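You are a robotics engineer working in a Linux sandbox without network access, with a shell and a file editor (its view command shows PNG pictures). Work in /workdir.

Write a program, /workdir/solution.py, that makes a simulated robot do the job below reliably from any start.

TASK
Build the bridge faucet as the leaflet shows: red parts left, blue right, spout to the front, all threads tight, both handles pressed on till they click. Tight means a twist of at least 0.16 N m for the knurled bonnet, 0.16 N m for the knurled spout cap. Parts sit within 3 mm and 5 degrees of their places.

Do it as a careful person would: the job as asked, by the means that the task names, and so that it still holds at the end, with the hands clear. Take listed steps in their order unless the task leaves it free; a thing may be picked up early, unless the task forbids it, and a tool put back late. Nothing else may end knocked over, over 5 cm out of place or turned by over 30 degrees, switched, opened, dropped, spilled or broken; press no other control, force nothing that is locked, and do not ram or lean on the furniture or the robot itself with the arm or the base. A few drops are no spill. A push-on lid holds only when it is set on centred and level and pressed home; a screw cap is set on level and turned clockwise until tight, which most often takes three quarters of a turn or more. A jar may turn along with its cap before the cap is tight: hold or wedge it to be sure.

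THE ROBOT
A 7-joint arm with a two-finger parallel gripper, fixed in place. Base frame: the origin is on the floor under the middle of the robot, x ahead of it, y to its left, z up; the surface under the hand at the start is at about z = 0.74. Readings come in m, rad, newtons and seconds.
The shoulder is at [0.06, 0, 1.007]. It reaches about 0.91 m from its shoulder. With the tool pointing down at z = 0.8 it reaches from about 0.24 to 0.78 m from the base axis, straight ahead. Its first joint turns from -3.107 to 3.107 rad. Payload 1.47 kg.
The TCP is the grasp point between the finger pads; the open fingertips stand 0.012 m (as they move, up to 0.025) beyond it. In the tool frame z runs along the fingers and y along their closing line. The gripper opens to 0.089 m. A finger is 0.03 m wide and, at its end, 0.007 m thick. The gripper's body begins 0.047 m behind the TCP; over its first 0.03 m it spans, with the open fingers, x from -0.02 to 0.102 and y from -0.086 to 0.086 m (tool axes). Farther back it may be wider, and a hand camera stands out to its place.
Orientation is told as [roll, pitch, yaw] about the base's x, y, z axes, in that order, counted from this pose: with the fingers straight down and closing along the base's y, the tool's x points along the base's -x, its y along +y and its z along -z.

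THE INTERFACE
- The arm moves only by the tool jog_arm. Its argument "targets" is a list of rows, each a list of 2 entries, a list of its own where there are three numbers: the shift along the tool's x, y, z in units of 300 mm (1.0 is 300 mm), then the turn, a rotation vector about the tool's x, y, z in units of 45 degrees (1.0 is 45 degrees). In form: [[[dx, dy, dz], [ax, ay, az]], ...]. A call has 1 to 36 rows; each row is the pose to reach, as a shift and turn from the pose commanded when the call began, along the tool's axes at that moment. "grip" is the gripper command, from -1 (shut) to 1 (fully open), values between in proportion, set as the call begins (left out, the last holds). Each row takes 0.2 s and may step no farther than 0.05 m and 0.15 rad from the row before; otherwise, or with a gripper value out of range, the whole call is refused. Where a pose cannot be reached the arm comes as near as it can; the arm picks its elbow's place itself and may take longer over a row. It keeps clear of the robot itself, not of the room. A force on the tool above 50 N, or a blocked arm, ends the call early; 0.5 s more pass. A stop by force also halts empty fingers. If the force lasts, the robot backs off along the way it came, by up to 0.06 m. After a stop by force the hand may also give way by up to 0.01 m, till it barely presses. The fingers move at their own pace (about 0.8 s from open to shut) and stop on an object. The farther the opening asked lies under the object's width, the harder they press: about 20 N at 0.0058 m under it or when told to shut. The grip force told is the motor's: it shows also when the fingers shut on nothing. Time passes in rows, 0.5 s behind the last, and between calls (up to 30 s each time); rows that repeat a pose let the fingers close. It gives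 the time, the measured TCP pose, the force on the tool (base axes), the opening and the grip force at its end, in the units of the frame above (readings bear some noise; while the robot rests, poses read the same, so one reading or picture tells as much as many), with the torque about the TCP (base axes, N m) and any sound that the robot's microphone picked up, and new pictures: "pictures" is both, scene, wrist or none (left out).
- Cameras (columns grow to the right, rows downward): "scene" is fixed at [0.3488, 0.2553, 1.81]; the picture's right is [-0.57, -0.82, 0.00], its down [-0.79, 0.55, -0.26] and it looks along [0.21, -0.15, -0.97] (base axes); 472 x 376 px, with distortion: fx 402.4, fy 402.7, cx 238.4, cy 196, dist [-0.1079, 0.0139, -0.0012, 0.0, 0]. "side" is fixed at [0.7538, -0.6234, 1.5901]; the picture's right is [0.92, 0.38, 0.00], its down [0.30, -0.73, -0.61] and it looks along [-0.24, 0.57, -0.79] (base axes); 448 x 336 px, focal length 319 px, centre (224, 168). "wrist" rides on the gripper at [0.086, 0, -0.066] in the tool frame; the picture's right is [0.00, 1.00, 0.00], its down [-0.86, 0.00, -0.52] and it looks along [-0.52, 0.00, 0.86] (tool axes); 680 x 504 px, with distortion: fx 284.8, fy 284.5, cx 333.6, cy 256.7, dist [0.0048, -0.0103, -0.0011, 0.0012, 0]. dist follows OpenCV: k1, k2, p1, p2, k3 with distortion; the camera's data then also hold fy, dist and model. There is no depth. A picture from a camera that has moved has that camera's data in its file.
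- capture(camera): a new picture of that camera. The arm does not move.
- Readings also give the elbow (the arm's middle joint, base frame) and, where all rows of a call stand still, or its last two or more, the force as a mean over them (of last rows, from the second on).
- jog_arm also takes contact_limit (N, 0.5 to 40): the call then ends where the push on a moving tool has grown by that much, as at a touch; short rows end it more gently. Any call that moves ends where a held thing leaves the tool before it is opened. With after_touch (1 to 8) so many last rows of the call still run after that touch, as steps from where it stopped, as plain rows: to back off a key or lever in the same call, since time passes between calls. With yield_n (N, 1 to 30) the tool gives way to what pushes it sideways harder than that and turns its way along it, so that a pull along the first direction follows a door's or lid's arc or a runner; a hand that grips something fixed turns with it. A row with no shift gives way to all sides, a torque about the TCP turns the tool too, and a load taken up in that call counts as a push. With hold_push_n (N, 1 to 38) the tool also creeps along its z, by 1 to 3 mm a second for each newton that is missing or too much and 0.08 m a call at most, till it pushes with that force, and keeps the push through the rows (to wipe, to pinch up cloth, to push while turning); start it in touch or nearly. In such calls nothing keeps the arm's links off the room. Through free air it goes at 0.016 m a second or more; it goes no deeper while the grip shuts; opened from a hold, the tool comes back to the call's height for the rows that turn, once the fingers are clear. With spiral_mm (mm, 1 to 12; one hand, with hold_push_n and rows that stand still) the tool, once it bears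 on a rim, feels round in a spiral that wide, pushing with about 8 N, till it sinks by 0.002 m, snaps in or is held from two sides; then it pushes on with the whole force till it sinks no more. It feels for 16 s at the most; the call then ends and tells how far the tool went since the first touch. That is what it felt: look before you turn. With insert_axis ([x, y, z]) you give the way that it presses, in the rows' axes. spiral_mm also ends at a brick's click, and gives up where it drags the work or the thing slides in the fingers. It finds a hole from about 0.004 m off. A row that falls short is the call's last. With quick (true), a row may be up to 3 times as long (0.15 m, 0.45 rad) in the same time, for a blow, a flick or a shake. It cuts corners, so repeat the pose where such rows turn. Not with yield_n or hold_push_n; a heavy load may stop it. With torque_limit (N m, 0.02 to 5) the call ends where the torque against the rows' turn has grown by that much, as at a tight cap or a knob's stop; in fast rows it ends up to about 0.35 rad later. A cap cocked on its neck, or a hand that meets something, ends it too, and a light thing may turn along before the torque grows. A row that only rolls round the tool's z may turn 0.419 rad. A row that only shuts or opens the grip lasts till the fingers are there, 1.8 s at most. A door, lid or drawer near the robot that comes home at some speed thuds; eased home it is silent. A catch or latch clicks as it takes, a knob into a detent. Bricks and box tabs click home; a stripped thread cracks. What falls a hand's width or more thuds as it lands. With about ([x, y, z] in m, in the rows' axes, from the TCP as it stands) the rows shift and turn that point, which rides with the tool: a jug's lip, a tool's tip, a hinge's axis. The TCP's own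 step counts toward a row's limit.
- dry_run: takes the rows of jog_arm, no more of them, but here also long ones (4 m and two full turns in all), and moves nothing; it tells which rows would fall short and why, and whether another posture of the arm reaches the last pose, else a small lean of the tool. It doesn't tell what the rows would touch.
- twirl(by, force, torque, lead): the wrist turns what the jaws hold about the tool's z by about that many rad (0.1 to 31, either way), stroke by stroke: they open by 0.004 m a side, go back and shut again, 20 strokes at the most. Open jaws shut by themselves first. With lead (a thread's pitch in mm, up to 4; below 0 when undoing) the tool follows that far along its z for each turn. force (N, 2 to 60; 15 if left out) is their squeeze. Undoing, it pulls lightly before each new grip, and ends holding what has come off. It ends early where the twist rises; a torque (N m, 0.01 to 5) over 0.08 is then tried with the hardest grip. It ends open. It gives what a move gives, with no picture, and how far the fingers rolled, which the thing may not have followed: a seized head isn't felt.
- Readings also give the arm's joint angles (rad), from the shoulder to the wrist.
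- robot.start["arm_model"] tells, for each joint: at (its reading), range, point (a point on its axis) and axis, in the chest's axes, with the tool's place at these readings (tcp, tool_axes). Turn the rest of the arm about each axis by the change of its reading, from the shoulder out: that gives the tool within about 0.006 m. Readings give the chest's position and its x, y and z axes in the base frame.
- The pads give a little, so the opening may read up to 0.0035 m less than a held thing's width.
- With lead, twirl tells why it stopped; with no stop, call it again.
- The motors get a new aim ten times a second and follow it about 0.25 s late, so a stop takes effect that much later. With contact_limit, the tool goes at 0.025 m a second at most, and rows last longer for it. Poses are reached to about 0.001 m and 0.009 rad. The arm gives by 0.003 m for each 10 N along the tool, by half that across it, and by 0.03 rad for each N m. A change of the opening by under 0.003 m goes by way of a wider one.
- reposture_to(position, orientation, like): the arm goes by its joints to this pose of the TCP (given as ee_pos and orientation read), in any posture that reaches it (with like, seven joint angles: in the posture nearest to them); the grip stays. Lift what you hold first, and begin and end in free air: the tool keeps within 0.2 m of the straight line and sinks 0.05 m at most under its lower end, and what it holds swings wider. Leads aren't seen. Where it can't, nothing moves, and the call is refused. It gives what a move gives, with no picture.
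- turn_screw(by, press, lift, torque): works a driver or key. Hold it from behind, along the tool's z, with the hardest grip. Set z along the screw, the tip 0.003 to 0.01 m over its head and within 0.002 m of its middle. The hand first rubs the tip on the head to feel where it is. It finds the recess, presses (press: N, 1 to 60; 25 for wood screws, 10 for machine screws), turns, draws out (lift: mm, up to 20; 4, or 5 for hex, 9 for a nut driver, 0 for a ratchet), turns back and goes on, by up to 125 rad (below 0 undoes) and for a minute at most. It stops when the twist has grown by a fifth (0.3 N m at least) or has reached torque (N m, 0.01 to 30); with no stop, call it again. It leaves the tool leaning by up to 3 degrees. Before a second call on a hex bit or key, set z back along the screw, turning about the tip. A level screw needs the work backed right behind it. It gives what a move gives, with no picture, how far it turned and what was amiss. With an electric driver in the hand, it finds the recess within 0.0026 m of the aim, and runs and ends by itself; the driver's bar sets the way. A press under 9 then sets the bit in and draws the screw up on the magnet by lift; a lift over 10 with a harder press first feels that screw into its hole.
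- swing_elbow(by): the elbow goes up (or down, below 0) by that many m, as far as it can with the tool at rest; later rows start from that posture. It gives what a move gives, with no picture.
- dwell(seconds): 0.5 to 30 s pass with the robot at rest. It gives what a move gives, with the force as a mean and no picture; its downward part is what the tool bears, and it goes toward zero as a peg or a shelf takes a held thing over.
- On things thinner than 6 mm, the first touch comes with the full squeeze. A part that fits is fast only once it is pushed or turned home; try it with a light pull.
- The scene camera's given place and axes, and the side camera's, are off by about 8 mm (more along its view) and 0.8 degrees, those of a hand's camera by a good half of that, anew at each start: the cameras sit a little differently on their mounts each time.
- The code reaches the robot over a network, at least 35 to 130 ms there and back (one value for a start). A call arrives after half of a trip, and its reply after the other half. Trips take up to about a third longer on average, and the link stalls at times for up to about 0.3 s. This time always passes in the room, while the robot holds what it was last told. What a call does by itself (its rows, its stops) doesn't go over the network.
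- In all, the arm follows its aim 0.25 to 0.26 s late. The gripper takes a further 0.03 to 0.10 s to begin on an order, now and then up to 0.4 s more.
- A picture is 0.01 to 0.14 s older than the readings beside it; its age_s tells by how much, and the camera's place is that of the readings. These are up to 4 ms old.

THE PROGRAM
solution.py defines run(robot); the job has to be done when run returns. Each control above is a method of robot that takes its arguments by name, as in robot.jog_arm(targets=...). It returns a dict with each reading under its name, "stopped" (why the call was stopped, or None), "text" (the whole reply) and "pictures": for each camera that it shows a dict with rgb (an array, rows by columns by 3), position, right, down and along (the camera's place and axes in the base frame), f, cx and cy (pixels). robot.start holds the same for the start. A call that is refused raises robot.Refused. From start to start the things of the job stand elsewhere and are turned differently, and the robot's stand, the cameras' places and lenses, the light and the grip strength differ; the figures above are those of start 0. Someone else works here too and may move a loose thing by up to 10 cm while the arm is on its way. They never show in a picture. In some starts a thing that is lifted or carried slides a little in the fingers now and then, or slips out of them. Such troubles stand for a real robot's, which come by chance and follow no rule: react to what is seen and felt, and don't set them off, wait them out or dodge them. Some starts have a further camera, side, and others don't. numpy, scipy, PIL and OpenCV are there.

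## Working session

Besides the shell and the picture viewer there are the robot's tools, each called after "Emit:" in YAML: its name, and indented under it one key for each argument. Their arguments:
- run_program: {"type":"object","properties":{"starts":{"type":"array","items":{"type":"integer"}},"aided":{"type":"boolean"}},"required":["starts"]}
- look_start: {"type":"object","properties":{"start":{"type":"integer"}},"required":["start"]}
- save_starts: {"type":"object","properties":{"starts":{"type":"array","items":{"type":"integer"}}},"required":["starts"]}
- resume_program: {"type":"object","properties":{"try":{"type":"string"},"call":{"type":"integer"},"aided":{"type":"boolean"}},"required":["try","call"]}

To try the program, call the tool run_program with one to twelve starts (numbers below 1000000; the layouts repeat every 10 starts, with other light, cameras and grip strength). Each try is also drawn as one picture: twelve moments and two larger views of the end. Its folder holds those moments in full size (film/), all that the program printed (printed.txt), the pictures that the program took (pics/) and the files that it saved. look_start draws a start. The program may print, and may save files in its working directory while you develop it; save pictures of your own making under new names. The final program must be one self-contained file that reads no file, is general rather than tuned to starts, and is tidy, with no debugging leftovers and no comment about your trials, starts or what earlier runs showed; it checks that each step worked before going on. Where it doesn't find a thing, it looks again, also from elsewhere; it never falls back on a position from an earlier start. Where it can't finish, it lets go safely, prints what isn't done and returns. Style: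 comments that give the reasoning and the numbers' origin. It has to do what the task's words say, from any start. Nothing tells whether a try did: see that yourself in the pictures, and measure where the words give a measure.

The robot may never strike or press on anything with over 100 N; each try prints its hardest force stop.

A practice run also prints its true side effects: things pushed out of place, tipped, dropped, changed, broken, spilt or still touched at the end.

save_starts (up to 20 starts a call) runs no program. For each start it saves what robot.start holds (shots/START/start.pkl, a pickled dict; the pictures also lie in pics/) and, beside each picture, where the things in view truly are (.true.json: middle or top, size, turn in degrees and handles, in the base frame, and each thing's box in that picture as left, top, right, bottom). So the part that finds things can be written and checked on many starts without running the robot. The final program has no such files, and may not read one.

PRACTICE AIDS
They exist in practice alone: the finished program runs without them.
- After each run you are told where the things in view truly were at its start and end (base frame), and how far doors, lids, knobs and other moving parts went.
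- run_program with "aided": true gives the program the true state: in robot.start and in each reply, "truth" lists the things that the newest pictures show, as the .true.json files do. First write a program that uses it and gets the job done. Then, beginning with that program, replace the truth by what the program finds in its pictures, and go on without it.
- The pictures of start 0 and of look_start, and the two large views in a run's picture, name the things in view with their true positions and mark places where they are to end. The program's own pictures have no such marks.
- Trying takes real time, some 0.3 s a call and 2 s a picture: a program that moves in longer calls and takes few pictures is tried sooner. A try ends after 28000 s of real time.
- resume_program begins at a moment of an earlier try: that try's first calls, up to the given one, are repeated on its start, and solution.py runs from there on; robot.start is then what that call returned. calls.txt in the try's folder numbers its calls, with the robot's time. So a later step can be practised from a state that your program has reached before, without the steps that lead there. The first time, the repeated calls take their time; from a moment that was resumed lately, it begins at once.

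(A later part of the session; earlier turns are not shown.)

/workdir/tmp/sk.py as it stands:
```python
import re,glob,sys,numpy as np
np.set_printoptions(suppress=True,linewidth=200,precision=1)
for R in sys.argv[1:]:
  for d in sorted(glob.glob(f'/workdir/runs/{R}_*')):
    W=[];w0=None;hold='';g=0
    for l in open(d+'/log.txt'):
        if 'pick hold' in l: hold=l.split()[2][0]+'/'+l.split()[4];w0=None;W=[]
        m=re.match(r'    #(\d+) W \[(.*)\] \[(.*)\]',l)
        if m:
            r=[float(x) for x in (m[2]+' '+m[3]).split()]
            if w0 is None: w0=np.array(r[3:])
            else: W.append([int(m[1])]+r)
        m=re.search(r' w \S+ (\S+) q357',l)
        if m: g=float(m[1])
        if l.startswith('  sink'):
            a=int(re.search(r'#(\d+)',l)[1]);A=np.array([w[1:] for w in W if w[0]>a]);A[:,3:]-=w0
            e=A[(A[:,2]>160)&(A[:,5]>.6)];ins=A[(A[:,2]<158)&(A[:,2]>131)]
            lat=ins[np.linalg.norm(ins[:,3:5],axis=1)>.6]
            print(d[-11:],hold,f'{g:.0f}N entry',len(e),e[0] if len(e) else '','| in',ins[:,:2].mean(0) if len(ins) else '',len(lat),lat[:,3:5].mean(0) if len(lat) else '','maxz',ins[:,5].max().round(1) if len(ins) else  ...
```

```bash
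cd /workdir && cat src/1_geometry.py
```

```text
"""Builds the bridge faucet in the leaflet's order: cartridges, bonnets, collar, spout, cap, handles.

Everything is found with the wrist camera, whose mounting error is first worked out from
its own pictures. Parts are located by fitting their outlines, on the table, in the hand
and on the faucet. Moves are checked against a height map of the table.

Poses are 4 x 4 matrices in metres. Shapes are written in mm, as measured in close
pictures; a part's origin is the middle of its underside and its z is its axis.
"""
import itertools
from contextlib import suppress
from dataclasses import dataclass, replace
from functools import cached_property, lru_cache, partial
from types import SimpleNamespace

import cv2
import numpy as np
from scipy.optimize import least_squares
from scipy.spatial.transform import Rotation

MM = 0.001
DEG = np.pi / 180
X, Y, Z = np.eye(3)
WIDE_OPEN = 89 * MM
inv, norm = np.linalg.inv, np.linalg.norm


class Trouble(Exception):
    """A step did not work; the caller looks again and retries."""


class NoWay(Trouble):
    """The arm can't get there."""


# ---------------------------------------------------------------- poses

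def shift(by):
    pose = np.eye(4)
    pose[:3, 3] = by
    return pose


def turn(rotvec, about=(0, 0, 0)):
    pose = np.eye(4)
    pose[:3, :3] = cv2.Rodrigues(np.array(rotvec, float))[0]
    pose[:3, 3] = about - pose[:3, :3] @ about
    return pose


def place(pose, points):
    return np.asarray(points) @ pose[:3, :3].T + pose[:3, 3]


def rotvec_of(pose):
    return Rotation.from_matrix(pose[:3, :3]).as_rotvec()


def tilt_of(pose):
    return np.arccos(np.clip(pose[2, 2], -1, 1))


def heading_of(vector):
    return np.arctan2(vector[1], vector[0])


def spin_of(pose):
    """The turn about z that is left when the tilt is taken out."""
    return np.arctan2(pose[1, 0] - pose[0, 1], pose[0, 0] + pose[1, 1])


def wrap(angle, period=2 * np.pi):
    return (angle + period / 2) % period - period / 2


def unit(vectors):
    return vectors / norm(vectors, axis=-1, keepdims=True)


def steps(start, end, step):
    """Evenly spaced numbers after start, up to end."""
    return np.linspace(start, end, int(abs(end - start) / step) + 2)[1:]


def line(start, end, step, turn_step=0.12):
    """Evenly spaced poses after start, up to end."""
    way = inv(start) @ end
    rotvec = rotvec_of(way)
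    count = max(1, int(np.ceil(max(norm(way[:3, 3]) / step, norm(rotvec) / turn_step))))
    return [start @ shift(way[:3, 3] * k / count) @ turn(rotvec * k / count)
            for k in range(1, count + 1)]


# ---------------------------------------------------------------- shapes

def lathe(profile, at=(0, 0, 0), rotvec=(0, 0, 0)):
    """Points on a convex turned piece, from its (radius, height) pairs."""
    angle = np.linspace(0, 2 * np.pi, 32, endpoint=False)
    points = [np.c_[r * np.cos(angle), r * np.sin(angle), np.full(32, z)] for r, z in profile]
    return place(shift(at) @ turn(rotvec), np.vstack(points)) * MM


def box(xs, ys, zs):
    return np.array(list(itertools.product(xs, ys, zs))) * MM


def tube(path, radius):
    """Convex pieces of a bent tube whose middle line lies in the y-z plane."""
    rings = [lathe([(radius, 0)], point, X * np.arctan2(-way[1], way[2]))
             for point, way in zip(path, np.gradient(path, axis=0))]
    return [np.vstack(pair) for pair in zip(rings, rings[1:])]


@dataclass(eq=False)
class Hold:
    """A place where a part can be pinched."""
    centre: tuple               # mm
    width: float                # m
    depths: tuple               # how far the fingertips may pass the centre, in mm, best first
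    turned: tuple = (0, 0, 0)   # rotation vector in degrees that takes the part's y to the closing line
    for_fitting: bool = True    # else it only serves to turn the part over or get it out of a corner
    slack: float = 16 * MM      # how much wider the fingers open to get round it

    def grip(self, slant=0, edge=0, depth=None):
        """The tool's pose in the part's frame: slanted about the closing line, and with the
        centre so far towards the pads' edge."""
        depth = (depth or self.depths[0]) * MM
        return (shift(np.array(self.centre) * MM) @ turn(np.array(self.turned) * DEG) @ turn(Y * (np.pi + slant))
                @ shift((-edge, 0, depth - fingertip(self.width))))

    @property
    def opening(self):
        return min(self.width + self.slack, WIDE_OPEN)


def spare_hold(height, width, turned=(0, 0, 0)):
    return Hold((0, 0, height), width * MM, (7, 3), turned, for_fitting=False)


@dataclass(eq=False)
class Shape:
    pieces: list                # convex point sets whose union is the thing
    spine: np.ndarray           # points well inside it, in its main colour
    holds: tuple = ()
    mouths: tuple = ()          # rims within the outline: radius, height, and the cosine of the
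                                # line of sight with z beyond which they show
    rests: tuple = (0,)         # tilts in degrees in which it can lie, or lean on a board's edge
    lay_downs: tuple = ()       # tilts at which letting go brings it nearer to upright, best first
    period: float = 0           # it looks the same after this turn about z; 0 if it is round

    @cached_property
    def points(self):
        return np.vstack(self.pieces)

    @cached_property
    def middle(self):
        return self.spine.mean(0)

    @cached_property
    def spins(self):
        return [turn(Z * angle) for angle in np.arange(0, 6.28, self.period or 15 * DEG)]


def spine(*points):
    return np.array(points) * MM


def bend(y, z, radius, start):
    """A quarter circle in the y-z plane, anticlockwise from this angle."""
    return [(0, y + radius * np.cos(a), z + radius * np.sin(a)) for a in np.linspace(start, start + 90, 5) * DEG]


NECK = np.array([(0, -12, 17.7), (0, -26, 17.7), *bend(-41, 38.7, 21, 180)[::-1], (0, -62, 54), (0, -62, 70),
                 *bend(-91, 85.5, 29, 0), *bend(-107, 85.5, 29, 90), (0, -136, 66)])
SLAB = box((-135, 135), (-80.5, 35.5), (0, 22))
BOARD = 14 * MM                 # thickness of the boards that parts are laid out on
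END_TO_END = (90, 0, 0)

CARTRIDGE = Shape([lathe([(7.4, 0), (8.4, 1.5), (8.4, 36.3)]), lathe([(4.4, 36.3), (4.4, 72.5), (3, 74)])],
                  spine((0, 0, 20)), rests=(0, 92),
                  holds=(Hold((0, 0, 52), 9.6 * MM, (10, 6, 3)), spare_hold(20, 17), spare_hold(37, 74, END_TO_END)))
BONNET = Shape([lathe([(18.9, 0), (19.4, 1.5), (19.7, 15), (17.9, 24), (15.5, 29), (12.6, 32), (9, 34)])],
               spine((0, 0, 16)), holds=(Hold((0, 0, 11), 39 * MM, (7, 4)), spare_hold(17, 34, END_TO_END)),
               mouths=((6.2, 33.6, 0.35), (19, 0, -0.35), (14.7, 0.3, -0.35), (5.7, 30, -0.94)),
               rests=(0, 25, 60, 95, 148), lay_downs=(0, 15, 30, 90))
COLLAR = Shape([lathe([(16, 0), (18, 4), (18, 10), (16, 14)])],
               spine((0, 0, 7)), holds=(Hold((0, 0, 8), 35 * MM, (5, 3)), spare_hold(7, 14, END_TO_END)),
               mouths=((8.7, 13.3, 0.35), (16, 14, 0.35), (8.7, 0.7, -0.35), (16, 0, -0.35)),
               rests=(0, 35, 90), lay_downs=(0, 20, 40))
CAP = Shape([lathe([(12, 0), (14.1, 2), (14.8, 13.5), (6.5, 18)]),
             lathe([(6.5, 18), (9.2, 25), (6.4, 31.2), (1.5, 35.5)])],
            spine((0, 0, 13)), mouths=((5, 0, -0.35),),
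            holds=(Hold((0, 0, 10), 29.5 * MM, (7, 4)), spare_hold(25, 19.5), spare_hold(18, 36, END_TO_END)),
            rests=(0, 30, 75, 114), lay_downs=(0, 15, 30))
HANDLE = Shape([lathe([(10.6, 0), (13, 29), (12, 30)])]
               + [place(turn(Z * k * np.pi / 2), lathe(profile, (0, 0, 20.3), Y * np.pi / 2)) for k in range(4)
                  for profile in ([(5, 9), (4.5, 19)], [(4.5, 19), (6.7, 23.3), (6.7, 28), (2.8, 30.5)])],
               spine((0, 0, 18)), rests=(0, 50, 180), lay_downs=(0, 15, 50, 75), period=np.pi / 2,
               holds=(Hold((0, 0, 20.5), 62 * MM, (10, 5)),
                      *(Hold((13, 13, 20.5), 50 * MM, (8, 4), (0, 0, heading), False) for heading in (45, 225))))
# The spout is pinched at its upright neck, over its centre of mass: held by the sleeve it
# would swing round. The first hold puts the camera over the sleeve; the others are for a
# spout that lies on its side.
SPOUT = Shape([lathe([(14, 0), (15, 1.5), (15, 39.8)]), *tube(NECK, 8.2),
               lathe([(10.4, 52.5), (10.4, 66)], (0, -136, 0))],
              spine((0, 0, 10), (0, 0, 30), *NECK[1::2]), rests=(0, 70, 90, 110, -70, -90, -110), period=2 * np.pi,
              mouths=((15, 39.8, 0.35), (8.8, 39.6, 0.35), (8, 1, 0.94)),
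              holds=(Hold((0, -65, 76), 18 * MM, (10,), (0, 0, -90)),
                     *(Hold((0, -62, 62), 18 * MM, (7, 4), (0, 0, heading)) for heading in (0, 180))))
# The body's origin is on the table under the riser. The leaflet's view from above has the
# slab's wide side (-y) in front, so left is -x.
BODY = Shape([lathe(profile, (x, 0, 0)) for x in (-100, 100) for profile in (
                 [(27.5, 24), (27.5, 24.6), (11, 34)], [(11, 34), (11, 73)], [(18.3, 73), (18.3, 107.5)],
                 [(12.3, 107.5), (12.3, 115), (11, 117)])]
             + [lathe([(9, -90), (9, 90)], (0, 0, 82), Y * np.pi / 2), lathe([(12.6, 66), (16.2, 74), (16.2, 100)]),
                lathe([(18.7, 110.5), (18.7, 112)]), lathe([(6.8, 112), (6.8, 166)]), lathe([(3.2, 166), (3.2, 177)])],
             spine(*[(x, 0, 82) for x in range(-100, 101, 25)],
                   *[(x, 0, z) for x in (-100, 100) for z in (30, 55)]), period=2 * np.pi)


@dataclass(eq=False)
class Seat:
    """How a part goes on; heights are those of its underside over the table."""
    top: float                  # it clears what it goes over or into
    entry: float                # the close fit begins
    rest: float                 # it is home, or sits on its thread
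    push: float                 # N; a greater push on the way means that it has caught
    thread: float = 0           # how far it sinks in the three turns of its thread


@dataclass(eq=False)
class Part:
    name: str
    shape: Shape
    colour: str
    across: float = 0           # its place along the bridge
    seat: Seat = None
    pose: np.ndarray = None     # where it was last seen or put; None if not known
    fitted: bool = False        # it sits on the faucet

    @property
    def middle(self):
        return place(self.pose, self.shape.middle)


def fingertip(width):
    """How far the fingertips stand beyond the TCP: the fingers swing on 55 mm links, from
    12 mm when fully open to 25 mm at an opening of 18 mm."""
    return np.sqrt((55 * MM) ** 2 - (width / 2 - 9 * MM) ** 2) - 30 * MM


def between_pads(tool, width):
    """The point that a held part pivots about: the pads press hardest near their ends."""
    return place(tool, Z * (fingertip(width) - 6 * MM))


def finger_boxes(width):
    """Pad, shank, knuckle and outer link of both fingers, in the tool frame."""
    half, tip = width / 2 / MM, fingertip(width) / MM
    finger = [box((-15, 15), (half, half + 7), (tip - 10, tip)),
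              box((-15, 15), (half, half + 13), (tip - 40, tip - 10)),
              box((-15, 15), (half, half + 22), (tip - 54, tip - 40)),
              box((-15, 15), (half + 5, half + 36), (tip - 68, tip - 54)),
              box((-7, 7), (half + 5, half + 52), (tip - 100, tip - 68))]
    return finger + [corners * (1, -1, 1) for corners in finger]


PALM = [box((-24, 24), (-54, 54), (-90, -47)), box((-55, 38), (-54, 54), (-175, -90))]
CAMERA_BOXES = [box((70, 110), (-15, 15), (-100, -60)), box((38, 70), (-7, 7), (-125, -92))]


@lru_cache
def hand_points(width):
    """Points on the hand, closer together than the thinnest obstacle is wide."""
    points = []
    for corners in finger_boxes(width) + PALM + CAMERA_BOXES:
        low, high = corners.min(0), corners.max(0)
        ticks = [np.linspace(a, b, int((b - a) / (8 * MM)) + 2) for a, b in zip(low, high)]
        grid = np.array(list(itertools.product(*ticks)))
        points.append(grid[((grid == low) | (grid == high)).any(1)])
    return np.vstack(points)
```

```bash
cd /workdir && python3 tmp/sk.py 024 025 026 027 028 | awk '{print $1,$3,$NF}' | column -c 200; cat dev/res.py; cat tmp/go.py; cat mk.sh build.sh
```

```text
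# res.py RUN STATE body.py -> builds solution.py that restores the state and runs body.py's go(b)
import sys,base64,zlib,subprocess
run,n,body=sys.argv[1:4]
blob=base64.b64encode(zlib.compress(open(f'/workdir/runs/{run}/state/{n}.pkl','rb').read())).decode()
open('/workdir/tmp/extra.py','w').write(f'''
import base64 as _b64, zlib as _z
def run(robot):
    d=_pk.loads(_z.decompress(_b64.b64decode("{blob}")));b=Builder(robot);s=b.scene;_S.b=b
    vars(b.arm).update(d['arm']);b.arm.camera.error,b.arm.camera.wood=d['cam'];s.table=d['table']
    s.ground,s.furniture=[cv2.imdecode(m,-1).astype(np.float32)/20000 for m in d['maps']]
    for p,v in zip([s.body]+s.parts,d['parts']): vars(p).update(v)
    go(b)
'''+open(body).read())
subprocess.run(['/workdir/mk.sh','/workdir/tmp/extra.py'])
def go(b):
    p=b.scene.parts[5]
    print(b.persist('spout',partial(b.swivel,p)))
#!/bin/bash
# dev build: solution.py = src + hooks (+ optional extra file)
cd /workdir; ./build.sh; cat dev/sol.py dev/hooks.py $1 > solution.py; python3 -m py_compile solution.py
#!/bin/bash
cd /workdir; cat src/*.py > dev/sol.py
```

```bash
cd /workdir && cat src/2_vision.py src/3_scene.py
```

```text
# ---------------------------------------------------------------- pictures

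CLIPPED = 244       # with the grain, a channel brighter than this may have hit its limit


def ramp(value, low, high):
    return np.clip((value - low) / (high - low), 0, 1)


def chroma(rgb):
    """log(R/G) and log(G/B), which hardly change with brightness; the 8 tames dark noise."""
    logs = np.log(rgb.astype(np.float32) + 8)
    return logs[..., :2] - logs[..., 1:]


def wood_of(views):
    """The table's chroma: it fills most of the pictures ahead of the fingers, and is warmer than the rest."""
    pixels = np.vstack([view.rgb[:300:3, ::3].reshape(-1, 3) for view in views])
    colours = chroma(pixels[pixels.max(1) < CLIPPED])
    warmth = colours.sum(1)
    return np.median(colours[warmth > np.median(warmth)], 0)


def sample(image, pixels):
    return cv2.remap(image, pixels.astype(np.float32), None, cv2.INTER_LINEAR,
                     borderMode=cv2.BORDER_REPLICATE)


@dataclass
class Camera:
    """What is learnt about the wrist camera at this start."""
    error: np.ndarray           # its true pose in the frame of the told one
    wood: np.ndarray            # chroma of the table; other colours are counted from it


class View:
    """A wrist picture, taken at rest."""

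    def __init__(self, picture, camera, tool, width):
        self.rgb, self.camera, self.tool, self.width = picture["rgb"], camera, tool, width
        self.told = shift(picture["position"])
        axes = np.column_stack([picture["right"], picture["down"], picture["along"]])
        self.told[:3, :3] = Rotation.from_matrix(axes).as_matrix()
        self.focal = np.array([picture["f"], picture.get("fy", picture["f"])])
        self.centre = np.array([picture["cx"], picture["cy"]]) - 0.5     # as array indices
        self.dist = np.array(picture.get("dist", np.zeros(5)), float)
        self.size = np.array(self.rgb.shape[1::-1])

    @property
    def eye(self):
        return self.told @ self.camera.error

    def project(self, points):
        eye = self.eye
        local = (points - eye[:3, 3]) @ eye[:3, :3]
        depth = np.maximum(local[..., 2], 0.005)
        x, y = local[..., 0] / depth, local[..., 1] / depth
        k1, k2, p1, p2, k3 = self.dist
        r2 = np.minimum(x * x + y * y, 3)       # the polynomial holds only up to the picture's corners
        gain = 1 + r2 * (k1 + r2 * (k2 + r2 * k3)) + np.clip(2 * p1 * y + 2 * p2 * x, -0.1, 0.1)
        return np.stack([x * gain + p2 * r2, y * gain + p1 * r2], -1) * self.focal + self.centre

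    def rays(self, pixels):
        """Unit rays in the camera's frame."""
        flat = cv2.undistortPoints(((pixels - self.centre) / self.focal)[:, None], np.eye(3), self.dist)
        return unit(np.c_[flat[:, 0], np.ones(len(flat))])

    def paint(self, mask, pieces, pose):
        for piece in pieces:
            pixels = self.project(place(pose, piece)).round().astype(np.int32)
            cv2.fillConvexPoly(mask, cv2.convexHull(pixels), 1)

    def unhidden(self, others=(), before=None):
        """1 where neither the hand, nor the picture's border, nor the other parts hide things; of
        these, if a point is given, only the pieces that lie before it."""
        hidden = np.ones(self.rgb.shape[:2], np.uint8)
        hidden[1:-1, 1:-1] = 0
        self.paint(hidden, PALM[:1] + finger_boxes(self.width), self.tool)
        eye = self.eye[:3, 3]
        far = np.inf if before is None else norm(before - eye)
        for part in others:
            self.paint(hidden, [piece for piece in part.shape.pieces
                                if norm(place(part.pose, piece.mean(0)) - eye) < far], part.pose)
        return 1 - cv2.dilate(hidden, np.ones((7, 7))).astype(np.float32)

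    def shows(self, point):
        return sample(self.unhidden(), self.project(point)[None, None])[0, 0] > 0.9

    @cached_property
    def colours(self):
        """How much each pixel looks like each material, from 0 to 1.

        Counted from the wood's chroma, brass lies near (0, 0.37), red (0.8, -0.13), blue
        (-0.47, -0.73), the boards (-0.31, -0.3), white (-0.17, -0.18) and the walls (-0.12, -0.15).
        Shade and glare move wood along the line b = 1.3 a. The ramps lie between these clusters.
        """
        rgb = cv2.GaussianBlur(self.rgb.astype(np.float32), (0, 0), 0.6)
        a, b = np.moveaxis(chroma(rgb) - self.camera.wood, -1, 0)
        a = a - np.minimum(a, 0) * ramp(rgb[..., 0], CLIPPED, 252)      # overexposed wood would look yellow
        yellow = b - 1.3 * a
        # White has no colour of its own: it has far more blue light than its surroundings.
        around = cv2.medianBlur(np.ascontiguousarray(self.rgb[..., 2]), 71)
        bright = np.log((rgb[..., 2] + 8) / (around.astype(np.float32) + 8))
        return {
            "brass": ramp(yellow, 0.1, 0.26) * ramp(b, -0.2, -0.08),
            "glint": ramp(rgb[..., 1], 215, 240) * ramp(bright, -0.1, 0.1) * ramp(b, -0.4, -0.32),
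            "red": ramp(a - np.maximum(b, 0), 0.14, 0.38),
            "blue": ramp(-b, 0.4, 0.55),
            "white": ramp(bright, 0.08, 0.3) * ramp(-b, 0.05, 0.13) * ramp(b, -0.4, -0.32),
            "board": ramp(-a, 0.22, 0.27) * ramp(b, -0.45, -0.38) * ramp(-b, 0.17, 0.23),
            "wood": ramp(a + b, -0.2, -0.12) * ramp(-abs(yellow), -0.2, -0.12),
            "peg": ramp(a, -0.18, -0.02),
            "glare": ramp(rgb[..., 1], CLIPPED - 8, CLIPPED),
        }

    @cached_property
    def contrast(self):
        """Channels in which edges are sought; colour counts more than light, which shadows share."""
        r, g, b = np.moveaxis(self.rgb.astype(np.float32), -1, 0)
        return np.dstack([(r + g + b) / 3, 2.5 * (r - g), 2.5 * (g - b)])

    @cached_property
    def features(self):
        grey = cv2.cvtColor(self.rgb, cv2.COLOR_RGB2GRAY)
        sift = cv2.SIFT_create(2500, contrastThreshold=0.01)
        points, descriptors = sift.detectAndCompute(grey, self.unhidden().astype(np.uint8))
        # SIFT doubles the picture first, which puts its points a quarter pixel too far.
        return self.rays(np.array([point.pt for point in points]) - 0.25), descriptors


def calibrate(views):
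    """The camera's mounting error, at which the rays to a feature seen in two views meet,
    and those features' places."""
    pairs, rays = [], []
    for i, j in itertools.combinations(range(len(views)), 2):
        (rays_i, marks_i), (rays_j, marks_j) = views[i].features, views[j].features
        for best, second in cv2.BFMatcher().knnMatch(marks_i, marks_j, k=2):
            if best.distance < 0.7 * second.distance:
                pairs.append((i, j))
                rays.append((rays_i[best.queryIdx], rays_j[best.trainIdx]))
    if len(pairs) < 200:
        raise Trouble("too few features to calibrate the camera")
    pairs, rays = np.array(pairs), np.array(rays)
    told = np.array([view.told for view in views])

    def meet(error, chosen):
        eyes = (told @ shift(error[:3]) @ turn(error[3:]))[pairs[chosen]]
        first, second = np.einsum("nkij,nkj->kni", eyes[..., :3, :3], rays[chosen])
        base, across = eyes[:, 1, :3, 3] - eyes[:, 0, :3, 3], np.cross(first, second)
        sine = norm(across, axis=1) + 1e-9
        depths = [(np.cross(base, ray) * across).sum(1) / sine ** 2 for ray in (second, first)]
        miss = (base * across).sum(1) / sine / np.hypot(*depths) * views[0].focal[0]
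        sound = (sine > 0.15) & (np.minimum(*depths) > 0.1) & (np.maximum(*depths) < 1)
        return miss, eyes[:, 0, :3, 3] + first * depths[0][:, None], sound

    error = np.zeros(6)
    for gate in (16, 3, 0.8):       # px; false matches drop out as the estimate sharpens
        miss, _, sound = meet(error, slice(None))
        chosen = sound & (abs(miss) < gate)
        error = least_squares(lambda guess: meet(guess, chosen)[0], error,
                              loss="cauchy", f_scale=gate / 4, x_scale=0.01).x
    return shift(error[:3]) @ turn(error[3:]), meet(error, chosen)[1]


# ---------------------------------------------------------------- fitting outlines

def trace(pixels, points, gap):
    """Evenly spaced points on the convex hull of a projected point set, with outward normals."""
    order = cv2.convexHull(pixels.astype(np.float32), returnPoints=False)[:, 0]
    order = np.append(order, order[0])
    sides = np.diff(pixels[order], axis=0)
    lengths = norm(sides, axis=1) + 1e-9
    ends = np.cumsum(lengths)
    along = np.arange(0, ends[-1], gap)
    side = np.searchsorted(ends, along)
    share = ((ends[side] - along) / lengths[side])[:, None]
    return (points[order[side]] * share + points[order[side + 1]] * (1 - share),
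            sides[side, ::-1] * (1, -1) / lengths[side, None], pixels[order])


def outline(shape, pose, view):
    """Points on the silhouette and on the mouths that face the camera, their normals in the
    picture, and which of them are on the silhouette."""
    points = place(pose, shape.points)
    pixels = view.project(points).clip(-50, view.size + 50)
    corner, span = pixels.min(0) - 3, np.ptp(pixels, axis=0) + 7
    gap = max(1.5, span.max() / 60)
    cuts = np.cumsum([len(piece) for piece in shape.pieces])[:-1]
    traced = [trace(*piece, gap) for piece in zip(np.split(pixels, cuts), np.split(points, cuts))]
    mask = np.zeros((span[::-1] * 3).astype(int), np.uint8)       # thirds of a pixel
    for _, _, hull in traced:
        cv2.fillConvexPoly(mask, ((hull - corner) * 3).round().astype(np.int32), 1)
    points, normals = (np.vstack([piece[k] for piece in traced]) for k in (0, 1))
    outside = sample(mask, ((view.project(points) + 0.7 * normals - corner) * 3)[None])[0] == 0
    points, normals = points[outside], normals[outside]
    count, last = len(points), None
    for radius, height, cosine in shape.mouths:
        ring = place(pose, lathe([(radius, height)]))
        if unit(view.eye[:3, 3] - ring.mean(0)) @ pose[:3, 2] / cosine > 1:
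            more, more_normals, hull = trace(view.project(ring), ring, min(gap, 2.5))
            # The far end of a bore shows only through its near end.
            shown = [abs(cosine) < 0.9 or cv2.pointPolygonTest(last, pixel, True) > 2 for pixel in view.project(more)]
            points, normals = np.vstack([points, more[shown]]), np.vstack([normals, more_normals[shown]])
            last = hull.astype(np.float32)
    return points, normals, np.arange(len(points)) < count


ANY_WAY = (1, 1, 1, 1, 1, 1)        # how freely a fit may shift and turn along x, y, z
UPRIGHT = (1, 1, 1, 0, 0, 1)
RESTING = (1, 1, 0, 0, 0, 1)


class Fitter:
    """Fits a part's outline to a few views."""

    def __init__(self, part, views, others=(), held=False):
        self.shape, self.views, self.held = part.shape, views, held
        self.loose = not (held or part.fitted or part.shape is BODY)
        colours = [part.colour]
        if part.colour == "brass" or part.shape is CARTRIDGE:       # a cartridge's stem is brass
            colours += ["brass", "glint"]
        self.inside = [np.max([view.colours[colour] for colour in colours], 0) for view in views]
        before = place(part.pose, part.shape.spine[0]) if others and part.fitted else None
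        self.unhidden = [view.unhidden(others, before) for view in views]

    def edges(self, pose, reach):
        """For each view that shows the outline, its visible points and the strength of an edge
        at every quarter pixel within reach along their normals."""
        for index, view in enumerate(self.views):
            points, normals, outer = outline(self.shape, pose, view)
            if len(points) < 8:
                continue
            pixels = view.project(points)
            seen = sample(self.unhidden[index], pixels[None])[0] > 0.9
            share = seen.mean()
            if self.shape is CARTRIDGE and not self.held and tilt_of(pose) < 20 * DEG:
                seen &= points[:, 2] > pose[2, 3] + 21 * MM         # its foot is in a holder or a post
            if self.shape is SPOUT and self.held:
                seen &= norm(points - view.tool[:3, 3], axis=1) > 35 * MM       # it mirrors the black fingers
            if (seen & outer).sum() < 8:
                continue
            offsets = np.arange(-reach - 3, reach + 3.1, 0.25)
            across = pixels[seen, None] + normals[seen, None] * offsets[:, None]
            profile = sample(view.contrast, across)
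            # The change over 1.5 px, against the brightness there ...
            change = norm(profile[:, 15:-9] - profile[:, 9:-15], axis=2) / (profile[..., 0].mean(1)[:, None] + 30)
            # ... and the part's colour in the 3 px inside less that in the 3 px outside.
            colour = sample(self.inside[index], across)
            total = np.cumsum(colour, axis=1)
            drop = (total[:, 11:-13] + total[:, 12:-12] - total[:, :-24] - total[:, 23:-1]) / 11
            yield SimpleNamespace(view=view, share=share, points=points[seen], normals=normals[seen],
                                  outer=outer[seen], offsets=offsets[12:-12], colour=colour,
                                  strength=np.tanh(change) + 0.6 * drop * outer[seen, None])

    def refine(self, pose, reaches=(10, 8, 5, 4, 3, 2), freedom=ANY_WAY, frame=None, stiffness=0):
        """Robust Gauss-Newton steps that move the outline onto the edges.

        Freedom is told along and about the axes of frame, by default upright in the part's
        middle; a unit step is 1 mm or 0.04 rad. Stiffness holds the fit to the given pose
        in the ways that the views hardly show.
        """
        scale, total = np.array(freedom) * np.repeat([MM, 0.04], 3), np.zeros(6)
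        for reach in reaches:
            *axes, pivot = (shift(place(pose, self.shape.middle)) if frame is None else frame)[:3].T
            axes, rows, misses, weights = np.array(axes), [], [], []
            for edge in self.edges(pose, reach):
                points, project = edge.points, edge.view.project
                moves = np.concatenate([np.broadcast_to(axes[:, None], (3, *points.shape)),
                                        np.cross(axes[:, None], points - pivot)]) * scale[:, None, None]
                rows.append(((project(points + moves) - project(points)) * edge.normals).sum(2).T)
                misses.append(edge.offsets[edge.strength.argmax(1)])
                weights.append(ramp(edge.strength.max(1), 0.08, 0.4))
            if not rows:
                break
            rows, misses, weights = np.vstack(rows), np.concatenate(misses), np.concatenate(weights)
            step = np.zeros(6)
            for spread in (reach, reach / 2, reach / 4, reach / 4, reach / 4):
                weighted = rows.T * weights / (1 + ((misses - rows @ step) / spread) ** 2)
                step = np.linalg.solve(weighted @ rows + (0.2 * reach + stiffness) * np.eye(6),
                                       weighted @ misses - stiffness * total)
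            total += step
< truncated lines 284-294 >
...um() + 1.5 * (hit[~edge.outer] - 0.4).sum()) / len(hit) \
                * (len(hit) / edge.outer.sum()) ** 0.7
            colour += edge.share * (edge.colour[edge.outer, 8:24].mean() - edge.colour[edge.outer, -20:].mean())
            seen += edge.share
        if not seen:
            return 0
        stands_out = ramp(colour / seen, -0.05, 0.35) if self.loose else 1
        return hits / max(seen, 0.6 * min(len(self.views), 2)) * stands_out

    def best(self, guesses, freedom=ANY_WAY, doubt=lambda pose: 0):
        """The best score, less the doubt about its pose, that the guesses lead to, and that pose."""
        # The first steps only shift, lest a guess that is merely off lose its orientation.
        shifts = np.multiply(freedom, (1, 1, 1, 0.1, 0.1, 0.3))
        rough = [self.refine(self.refine(pose, (10, 7), shifts), (5, 4), freedom) for pose in guesses]
        rough.sort(key=self.score, reverse=True)
        fine = [self.refine(pose, (5, 3, 3, 2, 2), freedom) for pose in rough[:6]]
        return max(((self.score(pose) - doubt(pose), pose) for pose in fine), key=lambda pair: pair[0])

    def in_hand(self, expected, slide):
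        """Where a held part is. It can slide down (by so much at most), pivot about the closing line
        and spin about its own axis. The camera sees the first two as a shift up or down, so the
        edges that run across tell; of like fits the least change is taken."""
        view = self.views[0]
        closing = view.tool[:3, 1]
        across = unit(np.cross(closing, expected[:3, 2]))
        pinch = shift(between_pads(view.tool, view.width))
        pinch[:3, :3] = np.c_[across, closing, np.cross(across, closing)]
        # The spout hangs from a thin tube and pivots easily. The others hardly do, and are so near
        # that their outlines are true only to 2 px.
        if self.shape is SPOUT:
            angles, per_mm, per_degree, reach = (0, -4, 4, -8, 8, -13, 13), 0.025, 0.01, 0.5
        else:
            angles, per_mm, per_degree, reach = (0, -6, 6, -13, 13), 0.015, 0.03, 2
        drops = [drop for drop in (0, -3, 3, 6, 9, 13, 18, 23, 28, 34) if drop * MM < slide]
        fits = []
        for drop, angle in itertools.product(drops, angles):
            guess = shift(-Z * drop * MM) @ pinch @ turn(Y * angle * DEG) @ inv(pinch) @ expected
            pose = self.refine(guess, (6, 4, 2, 2), (0.2, 0.1, 0.7, 0, 0.4, 0.3), pinch, 10)
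            match = sum(np.average(edge.strength.max(1), weights=edge.normals[:, 1] ** 2 + 0.1)
                        for edge in self.edges(pose, reach))
            doubt = min(per_mm * abs(drop), 0.2) + per_degree * abs(angle)
            fits.append((match * (1 - doubt), pose))
        return max(fits, key=lambda pair: pair[0])[1]


# ---------------------------------------------------------------- the table

class Grid:
    """Cells over the table: all that the arm can reach in front of it, and a rim beyond."""

    def __init__(self, cell):
        self.cell, self.corner = cell, np.array([0.1, -0.95])
        self.shape = (round(1.0 / cell), round(1.9 / cell))
        self.xy = np.moveaxis(np.indices(self.shape), 0, -1) * cell + self.corner

    def index(self, points):
        cells = ((points[..., :2] - self.corner) / self.cell).round().astype(int)
        return tuple(np.moveaxis(cells.clip(0, np.array(self.shape) - 1), -1, 0))

    def polygon(self, points):
        """The footprint of a convex point set, for OpenCV's drawing."""
        return cv2.convexHull(np.column_stack(self.index(points)[::-1]).astype(np.int32))

    def disc(self, radius):
        return cv2.getStructuringElement(cv2.MORPH_ELLIPSE, (2 * round(radius / self.cell) + 1,) * 2)

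    def votes(self, views, colour, heights, others=()):
        """For each height, the colour's mean over the views that see a cell there. It is high
        only where the views agree; one view alone counts half."""
        total = np.zeros((len(heights), *self.shape, 2), np.float32)
        for view in views:
            unhidden = view.unhidden(others)
            image = np.dstack([view.colours[colour] * unhidden, unhidden])
            for level, height in zip(total, heights):
                level += sample(image, view.project(np.dstack([self.xy, np.broadcast_to(height, self.shape)])))
        return total[..., 0] / np.maximum(total[..., 1], 2)


COARSE, FINE = Grid(4 * MM), Grid(2 * MM)


def wider_than(mask, width):
    return cv2.morphologyEx(mask.astype(np.uint8), cv2.MORPH_OPEN, FINE.disc(width / 2))


def stand_on(heights, pieces, pose):
    """Raises a height map to the tops of these pieces."""
    layer = np.zeros_like(heights)
    for points in sorted((place(pose, piece) for piece in pieces), key=lambda points: points[:, 2].max()):
        cv2.fillConvexPoly(layer, FINE.polygon(points), points[:, 2].max())
    return np.maximum(heights, layer)


def face_front(pose, features):
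    """The body's brass is the same from both sides; the slab's speckles, which give hundreds of
    features, show where its wide side is."""
    x, y, z = place(inv(pose), features).T
    beyond_narrow_side = (abs(x) < 135 * MM) & (abs(abs(y) - 60 * MM) < 18 * MM) & (abs(z - 22 * MM) < 5 * MM)
    side = np.sign(y[beyond_narrow_side]).sum()
    if abs(side) < 10:
        raise Trouble("the faucet's front can't be told")
    return pose if side < 0 else pose @ turn(Z * np.pi)


class Scene:
    """Where the faucet body, the parts and the obstacles are."""

    def __init__(self, parts):
        self.parts, self.body = parts, Part("faucet body", BODY, "brass")
        self.table = 0.74                                           # as told; measured later
        self.ground = np.full(FINE.shape, self.table, np.float32)   # table, boards and slab
        self.furniture = self.ground + 0.2                          # with pegs, leaflet and walls

    def known(self, but=None):
        return [part for part in [self.body, *self.parts] if part.pose is not None and part is not but]

    def heights(self, but=None):
        heights = self.furniture
        for part in self.known(but):
            heights = stand_on(heights, part.shape.pieces, part.pose)
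        return heights

    def lay(self, shape, turned, spot):
        """The pose of a shape that is turned so and rests on the ground with its middle over spot."""
        pose = turned @ shift(-shape.middle)
        lowest = place(pose, shape.points)[:, 2].min()
        return shift(np.append(spot[:2], self.ground[FINE.index(spot)] - lowest)) @ pose

    def ways_to_lie(self, shape, spot):
        for tilt in shape.rests:
            if tilt % 180:      # a tipped handle lies on two arms, hence the 45 degrees
                turns = [turn(Z * heading * DEG) @ turn(Y * tilt * DEG) @ turn(Z * 45 * DEG)
                         for heading in range(0, 360, 30 if shape is CARTRIDGE else 45)]
            else:
                turns = [turn(Z * heading * DEG) @ turn(Y * tilt * DEG)
                         for heading in ((0, 30, 60) if shape.period else (0,))]
            yield from (self.lay(shape, turned, spot) for turned in turns)

    def fit_loose(self, part, views, guesses):
        """The best score and pose of a part that should neither float nor sink into the ground."""
        low, high = cv2.erode(self.ground, FINE.disc(4 * MM)), cv2.dilate(self.ground, FINE.disc(4 * MM))

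        def doubt(pose):
            points = place(pose, part.shape.points)
            cells = FINE.index(points)
            off = max((points[:, 2] - high[cells]).min(), (low[cells] - points[:, 2]).max())
            return 0.15 * ramp(off, 1.5 * MM, 5 * MM)

        fitter = Fitter(part, views, self.known(part))
        score, pose = fitter.best(guesses, doubt=doubt)
        if part.shape is COLLAR and pose[2, 2] < 0:         # both its faces are alike
            pose = pose @ turn(X * np.pi, COLLAR.middle)
        if part.shape is not SPOUT:
            # Standing flat is by far the likeliest, and pins down three of the six numbers.
            upright = self.lay(part.shape, turn(Z * heading_of(pose[:, 0])), place(pose, part.shape.middle))
            flat = fitter.best([upright], RESTING)
            if flat[0] > score - 0.08:
                return flat
        return score, pose

    def seat_of(self, part, height):
        return self.body.pose @ shift((part.across, 0, height))

    def move_body(self, pose):
        for part in self.parts:
            if part.fitted:
                part.pose = pose @ inv(self.body.pose) @ part.pose
        self.body.pose = pose

    def spots(self, part, views):
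        """Likely places of a small part, best first: its colour, just over the ground."""
        cells = FINE.index(COARSE.xy)
        level = self.ground[cells] + min(part.shape.middle[2], 14 * MM)
        votes = COARSE.votes(views, part.colour, [level], self.known(part))[0]
        low = cv2.dilate(self.furniture[cells], COARSE.disc(0.008)) < self.table + 0.05     # not the leaflet's pictures
        votes = cv2.GaussianBlur(votes ** 2 * low, (0, 0), 2)
        peaks = np.argwhere((votes == cv2.dilate(votes, COARSE.disc(0.02))) & (votes > 0.04))
        peaks = sorted(map(tuple, peaks), key=lambda peak: -votes[peak])[:5]
        return [np.append(COARSE.xy[peak], level[peak]) for peak in peaks]

    def sweeps(self, part, views):
        """Likely poses of a long part: where its spine meets most colour. A spout that lies on its
        side may also be propped up at either end."""
        shape, levels = part.shape, np.arange(0.01, 0.14, 0.01)
        volume = COARSE.votes(views, part.colour, self.table + levels, self.known(part)) ** 2
        spots = COARSE.xy.reshape(-1, 2)[np.argsort(volume.max(0), axis=None)[-5000:]]
        found = []
        for tilt, support in itertools.product(shape.rests, (0,) if shape is BODY else (0, BOARD)):
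            for roll, heading in itertools.product((0, 20, -20, 40, -40) if tilt else (0,), range(0, 360, 6)):
                pose = turn(Z * heading * DEG) @ turn(Y * tilt * DEG) @ turn(Z * roll * DEG)
                lowest = min(0, place(pose, shape.points)[:, 2].min())
                pose[:3, 3] = np.append(-place(pose, shape.spine[4])[:2], support - lowest)
                match = sum(volume[abs(levels - point[2]).argmin()][COARSE.index(spots + point[:2])]
                            for point in place(pose, shape.spine))
                found.append((match.max(), shift(np.append(spots[match.argmax()], self.table)) @ pose))
        return [pose for _, pose in sorted(found, key=lambda pair: -pair[0])[:6]]

    def candidates(self, part, views):
        """Scores and poses that the part may have, best first, apart from what known parts explain."""
        if len(part.shape.spine) > 1:
            return [self.fit_loose(part, views, self.sweeps(part, views))]
        found = []
        for spot in self.spots(part, views):
            nearest = sorted((view for view in views if view.shows(spot)),
                             key=lambda view: norm(view.eye[:3, 3] - spot))[:3]
            found.append(self.fit_loose(part, nearest, self.ways_to_lie(part.shape, spot)))
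        return sorted(found, key=lambda pair: -pair[0])

    def find_body(self, views):
        return Fitter(self.body, views).best(self.sweeps(self.body, views), UPRIGHT)[1]

    def map_ground(self, views, features):
        """The boards are the large blue-grey rectangles. What is wider than a part and no view
        shows as table, board or slab is taken to be tall."""
        ground = np.full(FINE.shape, self.table, np.float32)
        boards = wider_than(FINE.votes(views, "board", [self.table + BOARD], self.known())[0] > 0.45, 0.016)
        for contour in cv2.findContours(boards, cv2.RETR_EXTERNAL, cv2.CHAIN_APPROX_SIMPLE)[0]:
            if cv2.contourArea(contour) * FINE.cell ** 2 > 0.01:
                corners = cv2.boxPoints(cv2.minAreaRect(contour)).round().astype(np.int32)
                cv2.fillConvexPoly(ground, corners, self.table + BOARD)
        self.furniture = self.ground = stand_on(ground, [SLAB], self.body.pose)
        covered = cv2.dilate(self.heights(), FINE.disc(0.012)) > self.table + MM
        # Glare makes the table as white as the leaflet, but the leaflet's print gives features
        # higher than any small part, within 0.12 m of its every spot.
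        raised = np.zeros_like(ground)
        raised[FINE.index(features[features[:, 2] > self.table + 0.04])] = 1
        printed = cv2.boxFilter(raised * ~covered, -1, FINE.disc(0.12).shape, normalize=False) > 1.5
        wood, glare = (FINE.votes(views, colour, [self.table], self.known())[0] for colour in ("wood", "glare"))
        bare = wood + glare * ~printed > 0.25
        own_stand = norm(FINE.xy, axis=2) < 0.42
        _, patches = cv2.connectedComponents(wider_than(bare | covered | own_stand, 0.03))
        tall = wider_than(patches != patches[FINE.index(self.body.pose[:3, 3])], 0.07)
        # The leaflet leans back by 20 degrees; 16 are granted to whatever faces the robot.
        rise = np.zeros_like(ground)
        for row in range(1, len(rise)):
            rise[row] = tall[row] * (rise[row - 1] + FINE.cell / np.tan(16 * DEG))
        self.furniture = self.ground + rise + tall * np.float32(0.05)
        self.furniture[norm(FINE.xy - SHOULDER[:2], axis=2) < 0.11] = SHOULDER[2] + 0.08      # the arm's foot

    def map_pegs(self, views):
        """The boards carry wooden holders and pegs, up to 12 mm or up to 34 mm high."""
        on_board = (abs(self.ground - self.table - BOARD) < MM).astype(np.uint8)
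        low, high = FINE.votes(views, "peg", self.table + BOARD + np.array([0.008, 0.022]), self.known()) > 0.55
        pegs = cv2.erode(on_board, FINE.disc(0.014)) * low * np.where(high, 0.035, 0.013).astype(np.float32)
        self.furniture = np.maximum(self.furniture, self.ground + cv2.dilate(pegs, FINE.disc(0.002)))
        for part in self.known():
            if part.shape is SPOUT and not part.fitted and tilt_of(part.pose) < 10 * DEG:       # it hides its peg
                self.furniture = stand_on(self.furniture, [lathe([(8, 0), (8, 35)])], part.pose)

    def free_spots(self, part):
        """Level places within easy reach and clear of other things, best first."""
        heights = self.heights(part)
        steps = cv2.morphologyEx(heights, cv2.MORPH_GRADIENT, FINE.disc(FINE.cell)) > MM
        level, clear = (cv2.distanceTransform(mask.astype(np.uint8), cv2.DIST_L2, 3) * FINE.cell
                        for mask in (~steps, heights < self.table + 0.06))
        merit = np.minimum(level, 0.1) + 0.5 * np.minimum(clear, 0.25) - 0.5 * abs(norm(FINE.xy, axis=2) - 0.5)
        merit[(FINE.xy[..., 0] < 0.4) | (abs(FINE.xy[..., 1]) > 0.4)] = -1      # well inside the table
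        for _ in range(3):
            spot = FINE.xy[np.unravel_index(merit.argmax(), FINE.shape)]
            merit[norm(FINE.xy - spot, axis=2) < 0.12] = -1
            yield spot
```

```bash
cd /workdir && python3 tmp/sk.py 024 025 026 027 028 | awk '{printf "%s %s %s; ", substr($1,1,3) substr($1,10), $3, $NF} END {print ""}'; ./w.sh 030_start78 156 226 | head -50; ls runs/028_start78/state | tr '\n' ' '; grep -o 'b64decode("........' solution.py; history | tail -1; cat w.sh
```

```text
02423 28N 125.7; 02424 28N 124.8; 02426 28N 127.5; 02428 28N 125.4; 02431 29N 124.8; 02432 24N 125.3; 02533 28N 125.4; 02534 24N 125.2; 02535 28N 125.0; 02536 24N 125.6; 02537 26N 124.5; 02538 28N 128.2; 02539 26N 126.5; 02540 21N 125.2; 02541 28N 124.9; 02542 28N 126.0; 02545 21N 129.2; 02545 21N 125.3; 02547 21N 142.4; 02547 22N 128.9; 02650 28N 124.5; 02651 26N 125.4; 02652 20N 126.1; 02653 28N 129.0; 02654 28N 125.8; 02656 28N 124.4; 02657 24N 166.7; 02657 24N 126.6; 02659 28N 124.0; 02760 21N 165.7; 02760 22N 126.3; 02761 28N 126.7; 02762 22N 125.9; 02763 22N 125.8; 02764 28N 127.0; 02765 28N 128.2; 02766 25N 125.8; 02870 28N 125.2; 02871 28N 125.5; 02872 28N 125.3; 02873 23N 125.3; 02874 28N 125.1; 02875 24N 124.5; 02876 28N 124.4; 02877 28N 125.8; 02878 21N 143.1; 02878 20N 121.6; 02879 23N 124.8; 
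 #156 -0.5 -2. 167.6 | 0.1 -1. -2.7	 #158 -0.4 -0. 173.9 | -0.1 0.1 -3. 	 #160 -0.3 0.1 172.9 | 0.1 0. -3. 
 #162 0.3 -0.4 171.9 | -0.3 0.1 -2.9	 #164 0.5 -0.6 170.8 | 0. -0.1 -3. 	 #166 -0.2 0.1 169.5 | -0. -0.1 -2.9
 #168 -0.1 0. 168.6 | -0.1 0.1 -2.9	 #170 -0.2 -0.2 167.7 | 0.1 0. -3. 	 #172 0. 0. 165.8 | -0.2 -0.1 -2.9
 #174 0.3 -0.7 165.  | 0.1 -1.7 -1. 	 #176 0.3 -0.9 164.2 | 0.3 -0.5 -2.8	 #178 0.5 -0.8 163.2 | -0.1 0. -3.1
 #180 1.1 -1.6 162.2 | -0.1 0.1 -3. 	 #182 0.1 -1. 160.9 | -0. 0. -2.8	 #184 0.1 -1.1 160.  | 0.1 0.1 -2.8
 #186 -0. -1.2 159.1 | 0. 0. -3.	 #188 -0.5 -1.8 158.1 | -0. 0.1 -2.9	 #190 0.1 -1.4 156.7 | -0.1 0.2 -3. 
 #192 0.5 -1.3 154.8 | 0.2 -0. -2.8	 #194 0.4 -1.2 153.8 | 0.1 0. -3.2	 #196 0.5 -1.1 152.9 | 0.1 -0.1 -2.8
 #198 0.4 -1.4 151.9 | -0. -0.1 -2.9	 #200 0.2 -1.6 149.8 | 0.1 0. -3.2	 #202 0.3 -1.3 148.8 | 0. -0.3 -3. 
 #204 0.2 -1.5 146.8 | 0.6 -1.1 -3. 	 #206 0.4 -2. 146.  | 0.1 0. -3.1	 #208 0.6 -1.8 145.1 | -0. -0. -3.1
 #210 0.5 -1.9 144.5 | 0.1 0.1 -2.9	 #212 0.4 -1.9 143.5 | -0. 0.1 -3. 	 #214 0.4 -1.9 142.5 | 0.1 -0. -2.9
 #216 0.5 -1.9 140.5 | 0.2 0.2 -2.9	 #218 0.8 -2. 139.6 | 0.2 -0. -3.1	 #220 0.5 -1.6 138.7 | -0.1 0.1 -3. 
 #222 0.5 -2. 137.8 | -0.4 -0.4 0.6	 #224 0.5 -2.2 137.4 | -0.3 -0.6 0.4	 #226 0.5 -2.2 137.3 | -0.2 -0.6 0.2
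107.pkl 221.pkl 24.pkl 343.pkl 381.pkl 639.pkl 652.pkl 673.pkl 685.pkl 69.pkl 706.pkl 717.pkl 738.pkl 749.pkl 770.pkl 780.pkl 801.pkl 812.pkl 834.pkl 846.pkl 868.pkl b64decode("eJzsuglY
#!/bin/bash
grep ' W ' /workdir/runs/$1/log.txt | sed -E 's/ +/ /g; s/\[ /[/g; s/ W//; s/\] \[/ | /; s/[][]//g' | awk -v a=$2 -v b=$3 '{n=substr($1,2)+0; if(n>=a&&n<=b) print}' | paste - - -
```

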